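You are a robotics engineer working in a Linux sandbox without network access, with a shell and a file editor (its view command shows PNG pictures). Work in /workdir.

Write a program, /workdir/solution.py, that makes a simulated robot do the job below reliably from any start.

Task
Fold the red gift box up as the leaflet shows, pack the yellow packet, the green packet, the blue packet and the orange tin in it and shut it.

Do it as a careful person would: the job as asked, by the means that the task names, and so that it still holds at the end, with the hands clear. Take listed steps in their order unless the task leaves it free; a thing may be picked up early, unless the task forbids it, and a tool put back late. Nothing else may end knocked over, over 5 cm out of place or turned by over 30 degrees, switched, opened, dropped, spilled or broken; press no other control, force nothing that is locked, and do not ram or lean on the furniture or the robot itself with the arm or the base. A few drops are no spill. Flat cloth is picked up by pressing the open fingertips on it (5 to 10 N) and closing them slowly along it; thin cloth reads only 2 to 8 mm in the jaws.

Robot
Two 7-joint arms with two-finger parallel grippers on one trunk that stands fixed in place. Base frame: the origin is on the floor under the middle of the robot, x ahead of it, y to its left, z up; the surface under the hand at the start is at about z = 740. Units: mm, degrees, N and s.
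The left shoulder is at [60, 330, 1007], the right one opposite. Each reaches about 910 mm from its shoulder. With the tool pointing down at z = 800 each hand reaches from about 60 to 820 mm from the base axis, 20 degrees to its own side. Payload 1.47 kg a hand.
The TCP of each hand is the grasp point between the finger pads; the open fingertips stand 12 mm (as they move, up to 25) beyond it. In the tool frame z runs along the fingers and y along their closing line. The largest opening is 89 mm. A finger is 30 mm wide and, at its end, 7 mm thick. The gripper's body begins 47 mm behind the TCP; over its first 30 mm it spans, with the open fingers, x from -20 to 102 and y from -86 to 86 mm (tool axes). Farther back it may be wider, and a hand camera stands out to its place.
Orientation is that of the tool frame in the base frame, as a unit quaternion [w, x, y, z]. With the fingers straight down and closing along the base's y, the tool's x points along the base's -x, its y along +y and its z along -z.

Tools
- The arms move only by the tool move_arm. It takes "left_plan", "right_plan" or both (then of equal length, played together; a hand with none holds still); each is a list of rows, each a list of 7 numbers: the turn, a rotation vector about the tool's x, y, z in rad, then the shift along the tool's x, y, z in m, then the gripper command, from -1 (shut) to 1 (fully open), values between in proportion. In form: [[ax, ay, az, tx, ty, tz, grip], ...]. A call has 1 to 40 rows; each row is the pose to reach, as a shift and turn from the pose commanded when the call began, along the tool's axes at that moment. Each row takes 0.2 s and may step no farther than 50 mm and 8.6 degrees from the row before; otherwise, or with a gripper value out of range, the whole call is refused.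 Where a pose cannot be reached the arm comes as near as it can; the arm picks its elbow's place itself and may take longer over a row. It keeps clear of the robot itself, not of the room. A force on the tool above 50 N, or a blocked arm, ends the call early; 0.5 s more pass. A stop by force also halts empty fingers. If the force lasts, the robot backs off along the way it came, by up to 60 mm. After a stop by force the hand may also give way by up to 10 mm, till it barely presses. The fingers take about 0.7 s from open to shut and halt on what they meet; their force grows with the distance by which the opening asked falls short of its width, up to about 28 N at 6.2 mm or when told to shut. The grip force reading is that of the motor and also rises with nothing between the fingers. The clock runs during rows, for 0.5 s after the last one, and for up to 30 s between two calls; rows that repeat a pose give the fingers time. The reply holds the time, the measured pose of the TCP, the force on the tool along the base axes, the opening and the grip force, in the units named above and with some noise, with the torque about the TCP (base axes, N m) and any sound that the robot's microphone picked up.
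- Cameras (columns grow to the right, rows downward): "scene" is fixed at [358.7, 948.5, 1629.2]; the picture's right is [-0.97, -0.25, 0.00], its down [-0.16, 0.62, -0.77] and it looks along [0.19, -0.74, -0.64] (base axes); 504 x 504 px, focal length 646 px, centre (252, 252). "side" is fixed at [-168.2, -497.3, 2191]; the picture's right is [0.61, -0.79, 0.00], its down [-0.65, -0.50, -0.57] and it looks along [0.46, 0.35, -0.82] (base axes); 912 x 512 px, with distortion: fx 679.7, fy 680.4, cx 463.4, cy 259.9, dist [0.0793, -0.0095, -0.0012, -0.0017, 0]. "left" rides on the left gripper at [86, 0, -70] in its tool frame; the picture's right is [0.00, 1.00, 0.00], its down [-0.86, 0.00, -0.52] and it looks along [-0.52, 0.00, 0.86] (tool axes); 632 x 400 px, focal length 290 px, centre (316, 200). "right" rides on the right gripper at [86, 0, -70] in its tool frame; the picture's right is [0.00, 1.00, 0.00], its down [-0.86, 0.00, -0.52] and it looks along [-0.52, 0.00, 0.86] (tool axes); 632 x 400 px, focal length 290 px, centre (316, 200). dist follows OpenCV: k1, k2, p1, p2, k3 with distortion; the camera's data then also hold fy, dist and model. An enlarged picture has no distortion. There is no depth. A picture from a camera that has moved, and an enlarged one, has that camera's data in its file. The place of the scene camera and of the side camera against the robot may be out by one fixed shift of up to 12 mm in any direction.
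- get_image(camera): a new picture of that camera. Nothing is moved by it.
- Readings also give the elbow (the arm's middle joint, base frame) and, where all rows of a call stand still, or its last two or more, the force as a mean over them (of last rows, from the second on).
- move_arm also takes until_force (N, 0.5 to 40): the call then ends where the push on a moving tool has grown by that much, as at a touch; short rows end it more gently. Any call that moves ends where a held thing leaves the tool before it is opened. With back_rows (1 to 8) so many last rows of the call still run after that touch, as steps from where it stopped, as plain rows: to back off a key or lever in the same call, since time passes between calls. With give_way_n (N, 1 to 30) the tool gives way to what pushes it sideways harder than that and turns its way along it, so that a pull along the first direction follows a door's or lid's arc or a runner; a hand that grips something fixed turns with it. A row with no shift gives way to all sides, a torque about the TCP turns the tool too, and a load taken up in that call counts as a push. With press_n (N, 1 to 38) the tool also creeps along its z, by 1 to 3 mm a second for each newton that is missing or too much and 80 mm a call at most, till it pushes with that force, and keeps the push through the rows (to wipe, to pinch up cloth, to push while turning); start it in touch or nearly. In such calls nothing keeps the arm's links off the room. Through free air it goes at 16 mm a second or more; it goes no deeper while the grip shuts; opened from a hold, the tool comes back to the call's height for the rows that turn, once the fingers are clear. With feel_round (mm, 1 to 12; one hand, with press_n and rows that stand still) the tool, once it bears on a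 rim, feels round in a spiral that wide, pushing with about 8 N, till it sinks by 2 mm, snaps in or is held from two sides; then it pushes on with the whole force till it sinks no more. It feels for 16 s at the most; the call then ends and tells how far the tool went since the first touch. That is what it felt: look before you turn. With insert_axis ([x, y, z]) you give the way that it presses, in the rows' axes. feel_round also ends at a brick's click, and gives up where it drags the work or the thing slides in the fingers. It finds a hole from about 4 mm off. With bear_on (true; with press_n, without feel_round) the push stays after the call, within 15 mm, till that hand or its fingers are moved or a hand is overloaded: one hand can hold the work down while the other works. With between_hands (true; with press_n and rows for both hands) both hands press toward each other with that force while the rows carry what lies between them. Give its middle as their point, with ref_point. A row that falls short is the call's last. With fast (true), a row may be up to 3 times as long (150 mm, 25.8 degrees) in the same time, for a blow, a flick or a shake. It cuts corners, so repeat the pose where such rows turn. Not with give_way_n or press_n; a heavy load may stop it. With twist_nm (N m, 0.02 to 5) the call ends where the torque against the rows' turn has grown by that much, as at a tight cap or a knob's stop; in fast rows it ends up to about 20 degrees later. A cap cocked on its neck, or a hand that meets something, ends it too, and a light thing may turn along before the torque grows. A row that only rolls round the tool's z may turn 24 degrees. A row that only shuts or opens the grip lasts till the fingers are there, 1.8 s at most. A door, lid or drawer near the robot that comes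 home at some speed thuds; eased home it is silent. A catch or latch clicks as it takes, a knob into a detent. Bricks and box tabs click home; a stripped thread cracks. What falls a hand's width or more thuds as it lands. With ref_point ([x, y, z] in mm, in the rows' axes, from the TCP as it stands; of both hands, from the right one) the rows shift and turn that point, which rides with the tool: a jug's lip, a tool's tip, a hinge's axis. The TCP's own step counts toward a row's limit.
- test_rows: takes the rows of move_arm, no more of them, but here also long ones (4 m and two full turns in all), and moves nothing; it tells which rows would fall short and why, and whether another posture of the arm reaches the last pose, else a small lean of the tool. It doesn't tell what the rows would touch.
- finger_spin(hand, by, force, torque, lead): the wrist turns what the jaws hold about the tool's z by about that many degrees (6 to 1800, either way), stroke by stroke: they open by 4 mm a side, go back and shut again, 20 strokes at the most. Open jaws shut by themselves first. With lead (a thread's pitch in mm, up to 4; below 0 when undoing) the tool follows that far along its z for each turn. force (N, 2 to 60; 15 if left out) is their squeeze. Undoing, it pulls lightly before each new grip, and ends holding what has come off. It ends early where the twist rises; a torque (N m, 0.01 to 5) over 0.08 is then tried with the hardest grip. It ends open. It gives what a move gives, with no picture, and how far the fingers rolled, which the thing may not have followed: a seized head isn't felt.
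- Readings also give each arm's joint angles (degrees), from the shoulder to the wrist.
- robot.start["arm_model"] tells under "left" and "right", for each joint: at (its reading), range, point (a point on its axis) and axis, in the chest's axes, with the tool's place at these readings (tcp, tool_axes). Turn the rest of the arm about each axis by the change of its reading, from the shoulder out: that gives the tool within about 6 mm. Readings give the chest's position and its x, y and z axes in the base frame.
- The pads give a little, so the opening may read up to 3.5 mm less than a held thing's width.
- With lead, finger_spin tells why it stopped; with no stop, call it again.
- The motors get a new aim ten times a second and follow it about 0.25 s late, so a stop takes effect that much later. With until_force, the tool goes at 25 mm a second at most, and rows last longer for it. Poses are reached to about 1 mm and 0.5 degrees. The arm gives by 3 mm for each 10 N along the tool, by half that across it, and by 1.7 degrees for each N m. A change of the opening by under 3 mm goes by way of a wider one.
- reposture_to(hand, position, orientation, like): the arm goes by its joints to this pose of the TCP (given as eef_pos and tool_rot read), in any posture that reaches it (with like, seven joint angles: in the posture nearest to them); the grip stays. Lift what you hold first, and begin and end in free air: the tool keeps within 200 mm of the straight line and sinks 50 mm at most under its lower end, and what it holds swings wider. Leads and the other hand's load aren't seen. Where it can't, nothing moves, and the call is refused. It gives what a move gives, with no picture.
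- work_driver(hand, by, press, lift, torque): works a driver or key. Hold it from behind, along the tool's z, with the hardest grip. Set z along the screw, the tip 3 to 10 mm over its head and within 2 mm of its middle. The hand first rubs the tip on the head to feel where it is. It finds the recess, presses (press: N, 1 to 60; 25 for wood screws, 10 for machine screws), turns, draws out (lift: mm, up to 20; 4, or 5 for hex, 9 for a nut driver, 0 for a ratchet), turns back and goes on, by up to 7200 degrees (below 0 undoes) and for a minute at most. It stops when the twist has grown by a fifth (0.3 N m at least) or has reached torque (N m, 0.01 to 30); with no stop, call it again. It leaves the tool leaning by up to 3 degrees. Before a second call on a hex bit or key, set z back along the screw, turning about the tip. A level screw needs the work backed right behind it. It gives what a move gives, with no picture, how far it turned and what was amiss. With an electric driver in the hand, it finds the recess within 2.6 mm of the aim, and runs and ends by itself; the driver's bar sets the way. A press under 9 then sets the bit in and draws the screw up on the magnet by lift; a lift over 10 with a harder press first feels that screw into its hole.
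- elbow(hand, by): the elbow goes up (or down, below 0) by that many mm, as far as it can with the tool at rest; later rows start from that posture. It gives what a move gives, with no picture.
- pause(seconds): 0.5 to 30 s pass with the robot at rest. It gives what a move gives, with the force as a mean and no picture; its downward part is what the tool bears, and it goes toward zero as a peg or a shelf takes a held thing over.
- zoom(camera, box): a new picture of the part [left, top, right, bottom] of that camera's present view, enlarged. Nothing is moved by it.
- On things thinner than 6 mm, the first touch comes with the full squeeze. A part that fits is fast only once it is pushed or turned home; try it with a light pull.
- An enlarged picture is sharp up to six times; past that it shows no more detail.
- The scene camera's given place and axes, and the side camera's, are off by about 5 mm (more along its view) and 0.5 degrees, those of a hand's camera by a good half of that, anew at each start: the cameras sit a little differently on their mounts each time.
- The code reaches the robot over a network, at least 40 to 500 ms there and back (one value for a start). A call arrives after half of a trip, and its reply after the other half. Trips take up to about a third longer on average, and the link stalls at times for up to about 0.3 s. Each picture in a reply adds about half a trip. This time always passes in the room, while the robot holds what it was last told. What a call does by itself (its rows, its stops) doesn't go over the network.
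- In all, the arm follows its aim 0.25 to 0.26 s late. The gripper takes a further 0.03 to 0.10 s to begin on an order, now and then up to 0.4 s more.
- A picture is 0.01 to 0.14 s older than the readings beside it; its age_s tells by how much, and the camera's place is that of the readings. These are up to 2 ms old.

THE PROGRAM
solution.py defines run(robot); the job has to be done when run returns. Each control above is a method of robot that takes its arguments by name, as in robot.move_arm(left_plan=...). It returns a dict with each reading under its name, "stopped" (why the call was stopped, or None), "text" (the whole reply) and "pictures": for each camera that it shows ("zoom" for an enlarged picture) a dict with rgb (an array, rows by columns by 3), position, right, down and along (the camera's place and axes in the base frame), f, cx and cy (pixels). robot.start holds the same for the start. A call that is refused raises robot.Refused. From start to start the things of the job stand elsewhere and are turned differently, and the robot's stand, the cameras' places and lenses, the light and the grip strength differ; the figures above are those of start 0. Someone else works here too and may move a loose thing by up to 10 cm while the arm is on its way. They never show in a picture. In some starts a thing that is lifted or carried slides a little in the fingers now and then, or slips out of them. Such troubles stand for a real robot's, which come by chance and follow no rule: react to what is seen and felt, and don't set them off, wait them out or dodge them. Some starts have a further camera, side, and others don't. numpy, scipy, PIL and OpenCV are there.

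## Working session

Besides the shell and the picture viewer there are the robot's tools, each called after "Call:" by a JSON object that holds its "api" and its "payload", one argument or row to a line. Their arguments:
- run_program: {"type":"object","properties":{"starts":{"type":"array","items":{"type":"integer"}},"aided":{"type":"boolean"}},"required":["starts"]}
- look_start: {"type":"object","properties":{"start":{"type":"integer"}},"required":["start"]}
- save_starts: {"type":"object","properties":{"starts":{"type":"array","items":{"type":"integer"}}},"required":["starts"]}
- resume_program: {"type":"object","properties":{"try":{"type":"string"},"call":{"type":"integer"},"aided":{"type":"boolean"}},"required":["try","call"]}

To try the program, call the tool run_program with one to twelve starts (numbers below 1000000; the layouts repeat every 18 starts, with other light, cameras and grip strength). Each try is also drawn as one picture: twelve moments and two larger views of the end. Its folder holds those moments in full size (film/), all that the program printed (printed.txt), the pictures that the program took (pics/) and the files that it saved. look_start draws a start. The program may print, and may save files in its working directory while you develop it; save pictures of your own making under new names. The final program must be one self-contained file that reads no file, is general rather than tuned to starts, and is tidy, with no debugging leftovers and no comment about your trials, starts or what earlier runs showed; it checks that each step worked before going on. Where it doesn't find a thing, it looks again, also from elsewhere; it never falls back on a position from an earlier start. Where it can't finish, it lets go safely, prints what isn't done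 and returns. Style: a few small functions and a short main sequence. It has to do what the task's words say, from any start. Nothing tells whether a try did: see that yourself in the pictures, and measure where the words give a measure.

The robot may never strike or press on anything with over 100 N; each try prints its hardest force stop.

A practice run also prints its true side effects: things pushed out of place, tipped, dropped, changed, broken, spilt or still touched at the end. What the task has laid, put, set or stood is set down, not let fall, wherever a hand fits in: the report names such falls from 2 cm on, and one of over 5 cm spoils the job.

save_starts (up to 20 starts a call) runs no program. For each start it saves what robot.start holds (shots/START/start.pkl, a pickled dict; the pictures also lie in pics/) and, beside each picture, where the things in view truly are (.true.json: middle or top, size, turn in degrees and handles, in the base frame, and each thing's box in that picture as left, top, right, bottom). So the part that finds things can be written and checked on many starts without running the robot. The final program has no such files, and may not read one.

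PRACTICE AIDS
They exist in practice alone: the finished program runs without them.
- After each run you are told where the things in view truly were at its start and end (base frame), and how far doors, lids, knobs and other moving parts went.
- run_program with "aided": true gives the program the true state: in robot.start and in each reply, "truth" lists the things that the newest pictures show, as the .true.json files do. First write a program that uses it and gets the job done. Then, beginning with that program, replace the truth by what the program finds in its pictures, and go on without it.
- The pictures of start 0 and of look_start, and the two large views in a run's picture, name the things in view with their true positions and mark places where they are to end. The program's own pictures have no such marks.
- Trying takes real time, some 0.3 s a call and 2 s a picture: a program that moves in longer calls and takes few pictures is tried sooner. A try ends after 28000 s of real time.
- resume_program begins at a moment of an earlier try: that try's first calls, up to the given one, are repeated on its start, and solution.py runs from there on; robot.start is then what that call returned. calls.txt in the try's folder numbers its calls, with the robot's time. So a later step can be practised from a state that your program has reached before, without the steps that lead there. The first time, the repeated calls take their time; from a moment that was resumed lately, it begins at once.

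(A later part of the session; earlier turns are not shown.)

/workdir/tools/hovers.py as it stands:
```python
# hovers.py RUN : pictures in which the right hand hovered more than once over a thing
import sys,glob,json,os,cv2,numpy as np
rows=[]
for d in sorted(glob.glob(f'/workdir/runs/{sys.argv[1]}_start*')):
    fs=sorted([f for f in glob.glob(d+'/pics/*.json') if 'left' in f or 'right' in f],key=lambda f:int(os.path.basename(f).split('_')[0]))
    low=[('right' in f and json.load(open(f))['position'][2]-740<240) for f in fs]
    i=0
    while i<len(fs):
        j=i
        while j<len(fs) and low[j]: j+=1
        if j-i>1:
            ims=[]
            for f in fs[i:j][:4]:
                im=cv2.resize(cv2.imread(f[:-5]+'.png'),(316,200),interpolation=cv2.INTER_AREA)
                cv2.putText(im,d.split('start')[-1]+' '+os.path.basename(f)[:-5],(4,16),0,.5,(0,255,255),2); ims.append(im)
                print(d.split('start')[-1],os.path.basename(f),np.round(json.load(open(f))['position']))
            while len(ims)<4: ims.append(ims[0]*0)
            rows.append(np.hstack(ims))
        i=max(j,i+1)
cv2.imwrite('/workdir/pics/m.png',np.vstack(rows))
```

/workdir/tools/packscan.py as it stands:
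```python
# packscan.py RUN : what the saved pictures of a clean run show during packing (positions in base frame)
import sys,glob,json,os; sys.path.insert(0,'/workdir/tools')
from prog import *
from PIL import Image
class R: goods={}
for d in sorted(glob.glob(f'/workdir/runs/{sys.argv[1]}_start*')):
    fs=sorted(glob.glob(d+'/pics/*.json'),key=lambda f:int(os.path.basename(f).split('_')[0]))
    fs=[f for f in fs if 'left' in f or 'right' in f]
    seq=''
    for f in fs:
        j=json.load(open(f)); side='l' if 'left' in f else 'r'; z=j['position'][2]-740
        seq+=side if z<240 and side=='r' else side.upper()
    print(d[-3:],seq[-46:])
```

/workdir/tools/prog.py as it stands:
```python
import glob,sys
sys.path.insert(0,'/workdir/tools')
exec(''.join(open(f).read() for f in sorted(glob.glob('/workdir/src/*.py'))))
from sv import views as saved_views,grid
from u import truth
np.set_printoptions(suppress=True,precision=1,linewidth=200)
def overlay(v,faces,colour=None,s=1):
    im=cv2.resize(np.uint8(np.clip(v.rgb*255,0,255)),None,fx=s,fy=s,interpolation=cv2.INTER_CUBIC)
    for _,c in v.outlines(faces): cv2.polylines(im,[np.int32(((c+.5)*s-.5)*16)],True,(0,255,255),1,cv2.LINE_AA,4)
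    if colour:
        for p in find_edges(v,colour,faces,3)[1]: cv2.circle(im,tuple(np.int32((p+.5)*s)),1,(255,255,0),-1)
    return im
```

```bash
cd /workdir; for d in runs/084_*; do echo "$d: $(cat $d/printed.txt | head -3)"; done; python tools/packscan.py 084
```

```text
runs/084_start123459: 
runs/084_start234001: 
runs/084_start345603: 
runs/084_start450004: 
runs/084_start5004: 
runs/084_start60014: 
runs/084_start612005: 
runs/084_start7009: 
runs/084_start720011: 
runs/084_start81009: 
runs/084_start900017: 
runs/084_start90012: 
459 RLRRLRLLRRLRLLRLRLLRLLLRLRrLLRrLLRrLLRrLLRLRLR
001 LRRLRLLRRLRLLRLRLLRLLLRLRrLLRrLLRrrLLRrLLRLRLR
603 RLRRLRLLRRLRLLRLRLLRLLLRLRrLLRrLLRrLLRrLLRLRLR
004 RRLRLLRLRLLRLLLRLRrLLRrLRRrLLRrLLRrLLRrLLRLRLR
004 RLRLLRRLRLLRLRLLRLLLRLRrLLRrLLRrLRrLLRrLLRLRLR
014 RRLRLLRRLRLLRLRLLRLLLRLRrrrLLRrLLRrLLRrLLRLRLR
005 RLRLLRRLRLLRLRLLRLLLRLRrLLRrLLRrrrrLLRrLLRLRLR
009 RLRLLRRLRLLRLRLLRLLLRLRrLLRrLLRrLLRrrrrLLRLRLR
011 RLRRLRLLRRLRLLRLRLLRLLLRLRrLLRrLLRrLLRrLLRLRLR
009 RLRRLRLLRRLRLLRLRLLRLLLRLRrLLRrLLRrLLRrLLRLRLR
017 RRLRLLRRLRLLRLRLLRLLLRLRrLLRrLLRrrLLRrrLLRLRLR
012 RLRRLRLLRRLRLLRLRLLRLLLRLRrLLRrLLRrLLRrLLRLRLR
```

```bash
cd /workdir && python - <<'E'
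import glob,os,cv2,numpy as np
ims=[]
for d in sorted(glob.glob('runs/084_*'),key=lambda d:int(d.split('start')[-1])):
    fs=sorted([f for f in glob.glob(d+'/pics/*.png') if ('left' in f or 'right' in f)],key=lambda f:int(os.path.basename(f).split('_')[0]))
    for f in (fs[-5],fs[-2]):
        im=cv2.resize(cv2.imread(f),(348,220),interpolation=cv2.INTER_AREA); cv2.putText(im,d.split('start')[-1]+' '+os.path.basename(f)[:-4],(4,16),0,.5,(0,255,255),2); ims.append(im)
cv2.imwrite('pics/ends084h.png',np.vstack([np.hstack(ims[i:i+4]) for i in range(0,len(ims),4)]))
E
python tools/hovers.py 084 | head -30
```

```text
234001 372_right.json [699.  59. 896.]
234001 376_right.json [706.  55. 894.]
60014 350_right.json [ 388. -125.  886.]
60014 361_right.json [ 385. -121.  888.]
60014 365_right.json [ 299. -130.  887.]
612005 381_right.json [ 847. -191.  928.]
612005 385_right.json [ 854. -209.  928.]
612005 395_right.json [ 852. -208.  928.]
612005 399_right.json [ 884. -209.  947.]
7009 390_right.json [720. -48. 905.]
7009 394_right.json [733. -46. 902.]
7009 405_right.json [729. -44. 902.]
7009 409_right.json [630. -72. 902.]
900017 409_right.json [778.  21. 929.]
900017 414_right.json [792. -50. 928.]
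900017 434_right.json [590. -91. 886.]
900017 438_right.json [ 602. -106.  885.]
```

View /workdir/pics/ends084h.png

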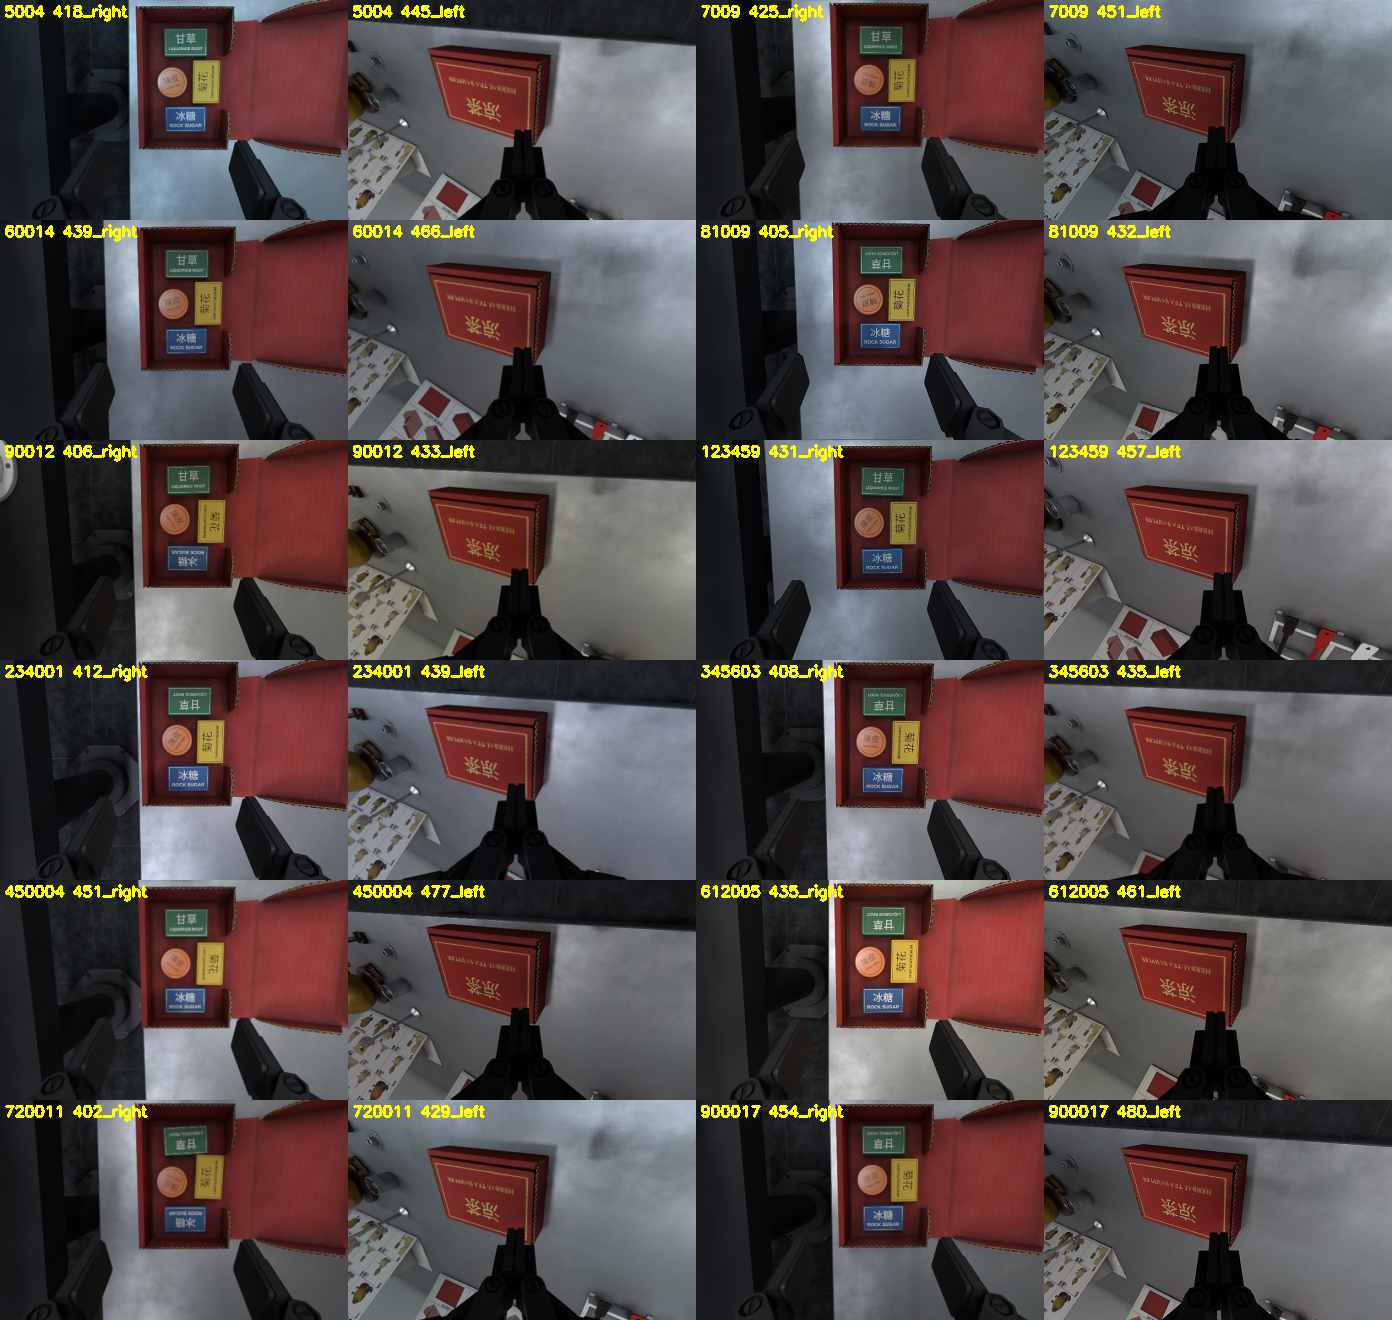

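View /workdir/pics/m.png

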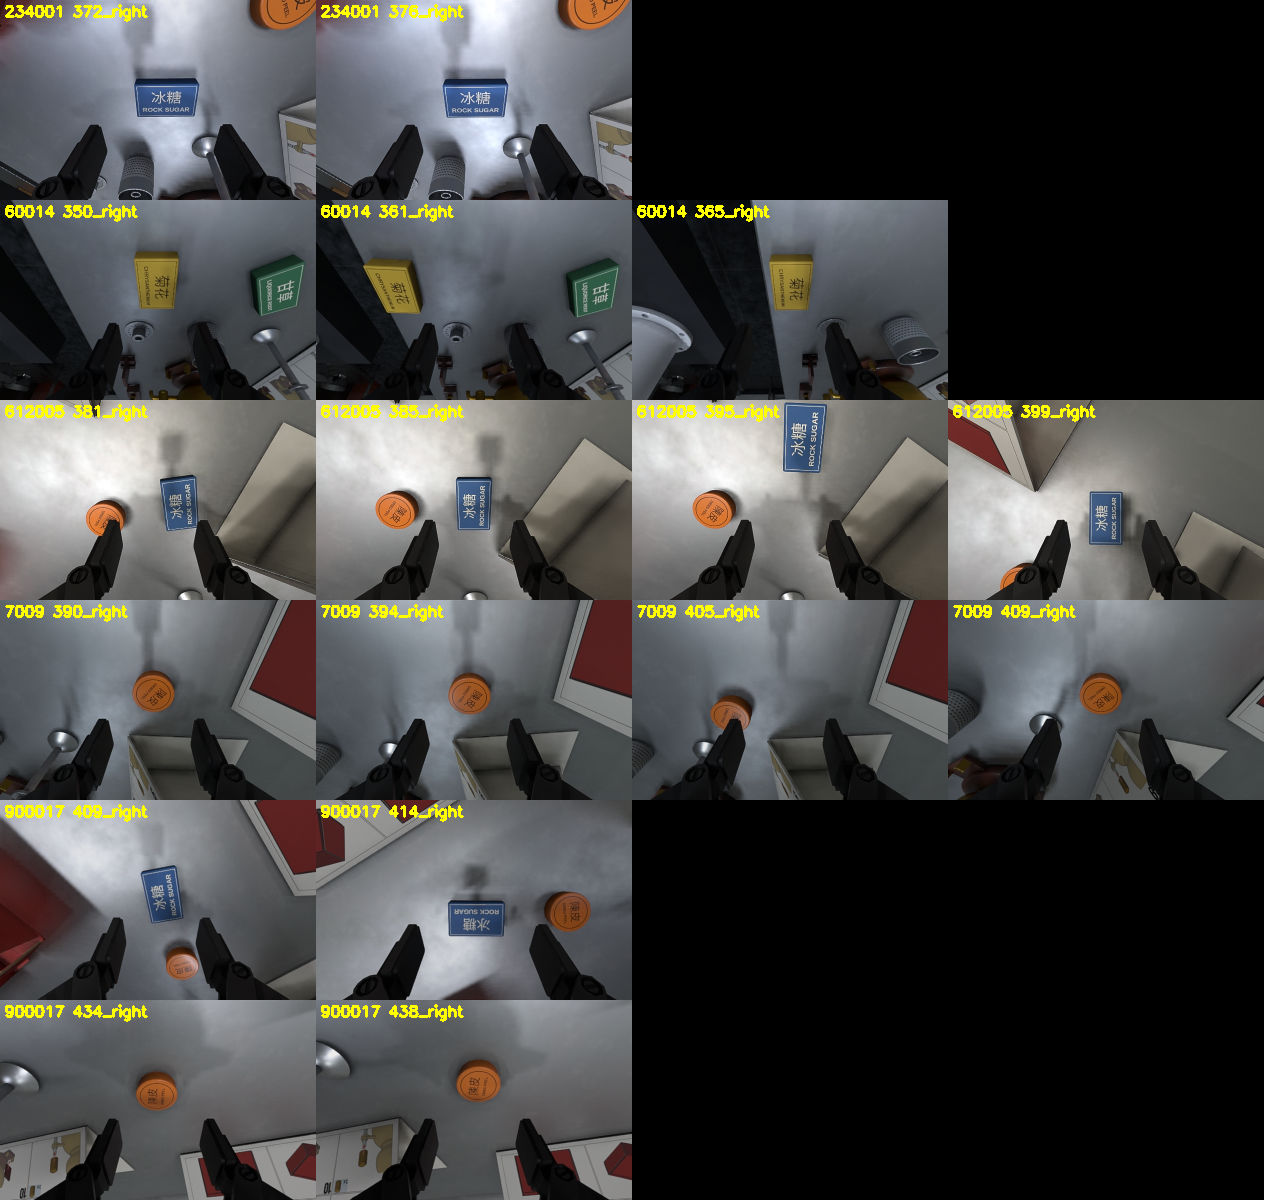

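```bash
cd /workdir && python - <<'E'
import glob,os,cv2,numpy as np
ims=[]
for d,lo,hi in (('runs/084_start5004',-20,-8),('runs/084_start450004',-28,-8)):
    fs=sorted([f for f in glob.glob(d+'/pics/*.png') if ('left' in f or 'right' in f)],key=lambda f:int(os.path.basename(f).split('_')[0]))
    for f in [f for f in fs[lo:hi] if 'right' in f]:
        im=cv2.resize(cv2.imread(f),(348,220),interpolation=cv2.INTER_AREA); cv2.putText(im,d.split('start')[-1]+' '+os.path.basename(f)[:-4],(4,16),0,.5,(0,255,255),2); ims.append(im)
    while len(ims)%4: ims.append(ims[0]*0)
cv2.imwrite('pics/m.png',np.vstack([np.hstack(ims[i:i+4]) for i in range(0,len(ims),4)]))
E
```

```text
(no output)
```

View /workdir/pics/m.png

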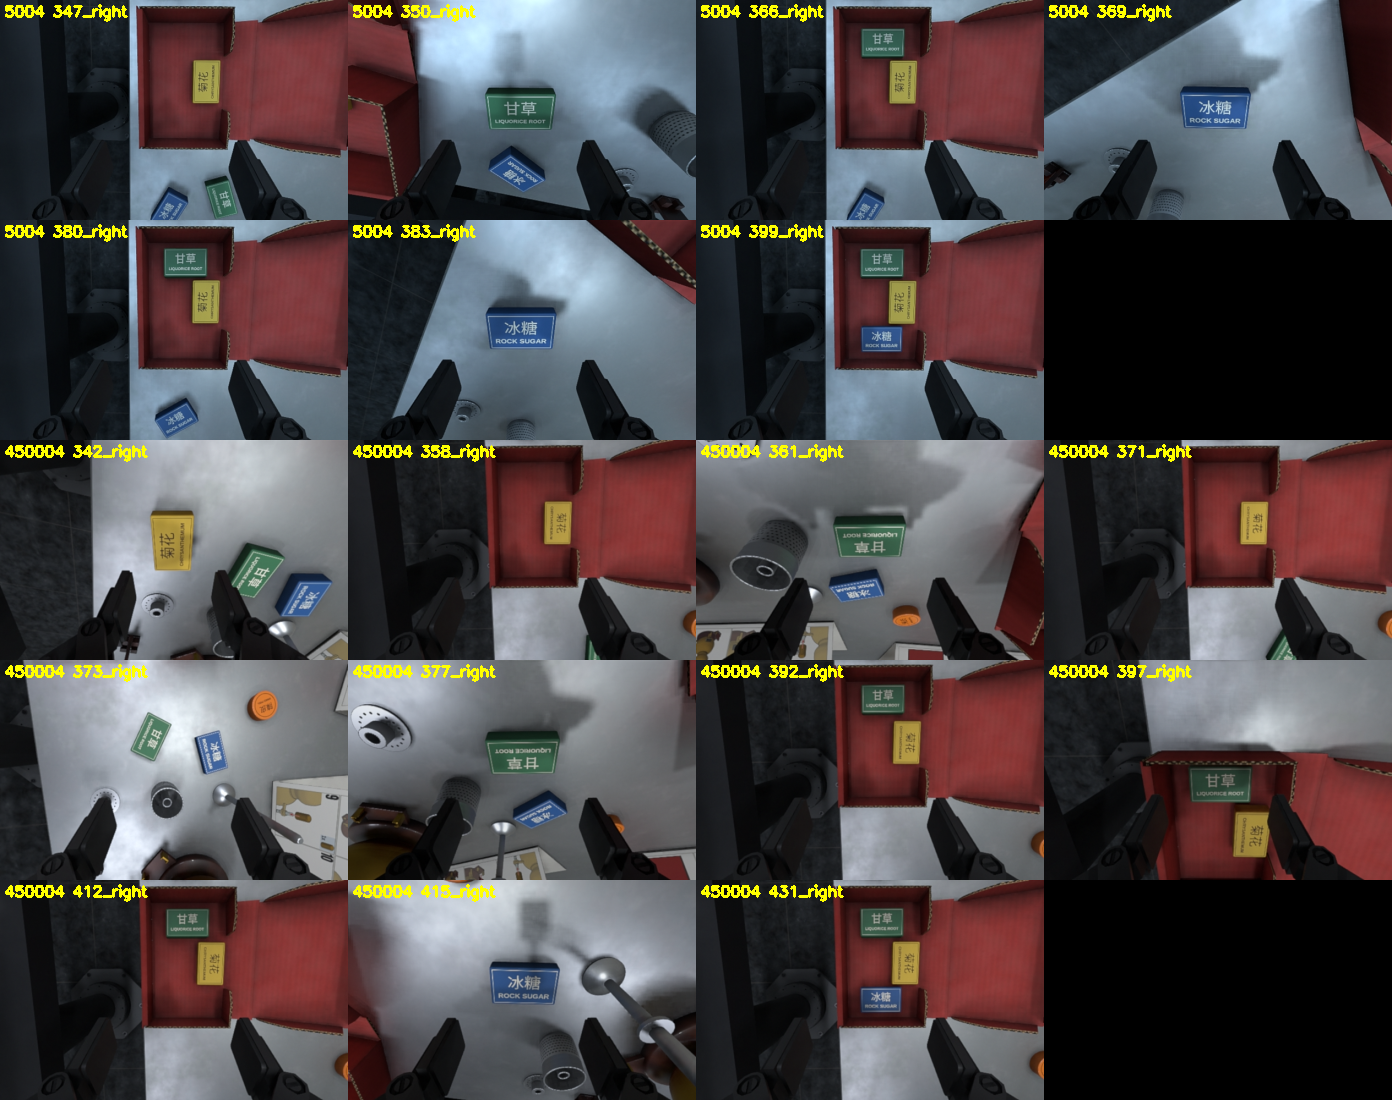

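```bash
cd /workdir && ls runs/084_start450004/pics | grep -E '^(37[0-9]|38[0-9]|39[0-9]|40[0-9]|41[0-2])_.*png' | tr '\n' ' '; echo; awk '$1>=300 && $1<=372' runs/084_start450004/calls.txt | awk '{printf "%s %s %s | ", $1,$2,$4; if(NR%6==0)print ""}'; echo; python - <<'E'
import cv2,numpy as np
fs=['runs/084_start450004/pics/392_right.png','runs/084_start450004/pics/412_right.png','runs/084_start5004/pics/366_right.png','runs/084_start5004/pics/380_right.png']
cv2.imwrite('pics/m.png',np.hstack([cv2.resize(cv2.imread(f)[0:300,220:460],None,fx=1.4,fy=1.4) for f in fs]))
E
```

```text
371_right.png 373_right.png 377_right.png 383_left.png 389_left.png 392_right.png 397_right.png 403_left.png 409_left.png 412_right.png 
300 696.5 move_arm | 301 698.0 move_arm | 302 699.2 move_arm | 303 706.7 move_arm | 304 707.0 get_image | 305 711.2 move_arm | 
306 715.4 move_arm | 307 716.7 move_arm | 308 718.5 move_arm | 309 719.8 move_arm | 310 720.1 get_image | 311 723.6 move_arm | 
312 728.5 reposture_to | 313 728.7 get_image | 314 733.5 reposture_to | 315 734.8 move_arm | 316 735.1 get_image | 317 738.4 move_arm | 
318 740.2 move_arm | 319 741.2 move_arm | 320 742.3 move_arm | 321 746.0 move_arm | 322 747.4 move_arm | 323 747.7 get_image | 
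324 750.4 move_arm | 325 752.3 reposture_to | 326 752.5 get_image | 327 756.2 reposture_to | 328 756.5 get_image | 329 761.6 reposture_to | 
330 762.9 move_arm | 331 763.2 get_image | 332 766.1 move_arm | 333 767.9 move_arm | 334 769.4 move_arm | 335 770.6 move_arm | 
336 779.4 move_arm | 337 779.7 get_image | 338 783.8 move_arm | 339 788.0 move_arm | 340 789.2 move_arm | 341 791.0 move_arm | 
342 793.1 move_arm | 343 793.3 get_image | 344 797.0 move_arm | 345 801.9 reposture_to | 346 802.1 get_image | 347 806.0 move_arm | 
348 808.1 reposture_to | 349 809.6 move_arm | 350 809.9 get_image | 351 813.0 move_arm | 352 814.8 move_arm | 353 816.3 move_arm | 
354 817.4 move_arm | 355 820.3 move_arm | 356 820.6 get_image | 357 822.9 move_arm | 358 826.4 move_arm | 359 827.6 move_arm | 
360 829.1 move_arm | 361 830.6 move_arm | 362 830.9 get_image | 363 833.8 move_arm | 364 835.8 reposture_to | 365 836.0 get_image | 
366 840.8 reposture_to | 367 842.2 move_arm | 368 842.4 get_image | 369 845.2 move_arm | 370 847.0 move_arm | 371 848.5 move_arm | 
372 850.1 move_arm | 
```

View /workdir/pics/m.png

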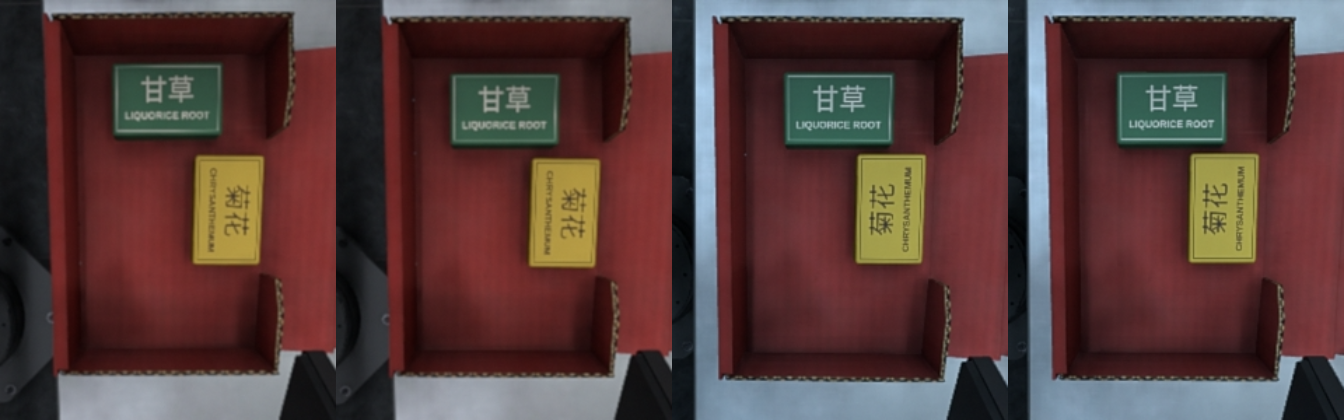

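```bash
cd /workdir; md5sum solution.py; ls -l --time-style=full-iso solution.py; ls runs/084_start5004 | head; grep -n "^import\|^from" solution.py; grep -n -i -E "open\(|pickle|truth|imread|imwrite|np\.save|np\.load|start [0-9]|run [0-9]|trial|debug|TODO" solution.py; grep -n "print(" solution.py; sed -n 1,16p solution.py
```

```text
54f20de042a4fddda64eb8c0e1e45fa9  solution.py
-rw-r--r-- 1 agent agent 65328 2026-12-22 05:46:44.914336328 +0000 solution.py
calls.txt
film
film.png
pics
printed.txt
solution.py
7:import re
8:from collections import namedtuple
9:from itertools import permutations, product
11:import cv2
12:import numpy as np
13:from scipy.optimize import least_squares
14:from scipy.spatial.transform import Rotation
369:def footprint(faces, margin):
501:        doubt = 0.4 * ~footprint([np.array([rig.goods[name], to_base(rig.box, BESIDE * EX), rig.box])], 150)
525:    free = (bare > 0.45 * np.maximum(seen, 1)) | footprint(known, 16)
587:    clutter, goods = rig.table.clutter, footprint([goods_top(rig, name) for name in GOODS], 0)
1424:            print(f"Stopped: {trouble}. Not done: {', '.join(what for what, _ in steps[i:])}.")
"""Folds the red gift box, packs the three packets and the tin in it, and shuts it.

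Places are given in the box's frame: origin on the table under the middle of its floor,
X to its right, Y toward its lid, Z up. Lengths are in mm, angles in degrees.
A hand is named by its side, LEFT = -1 or RIGHT = +1, so that steps can be mirrored.
"""
import re
from collections import namedtuple
from itertools import permutations, product

import cv2
import numpy as np
from scipy.optimize import least_squares
from scipy.spatial.transform import Rotation

TABLE = 740.0
```

```bash
cd /workdir && md5sum solution.py runs/08[34]_*/solution.py | cut -c1-32 | sort | uniq -c
```

```text
     25 54f20de042a4fddda64eb8c0e1e45fa9
```

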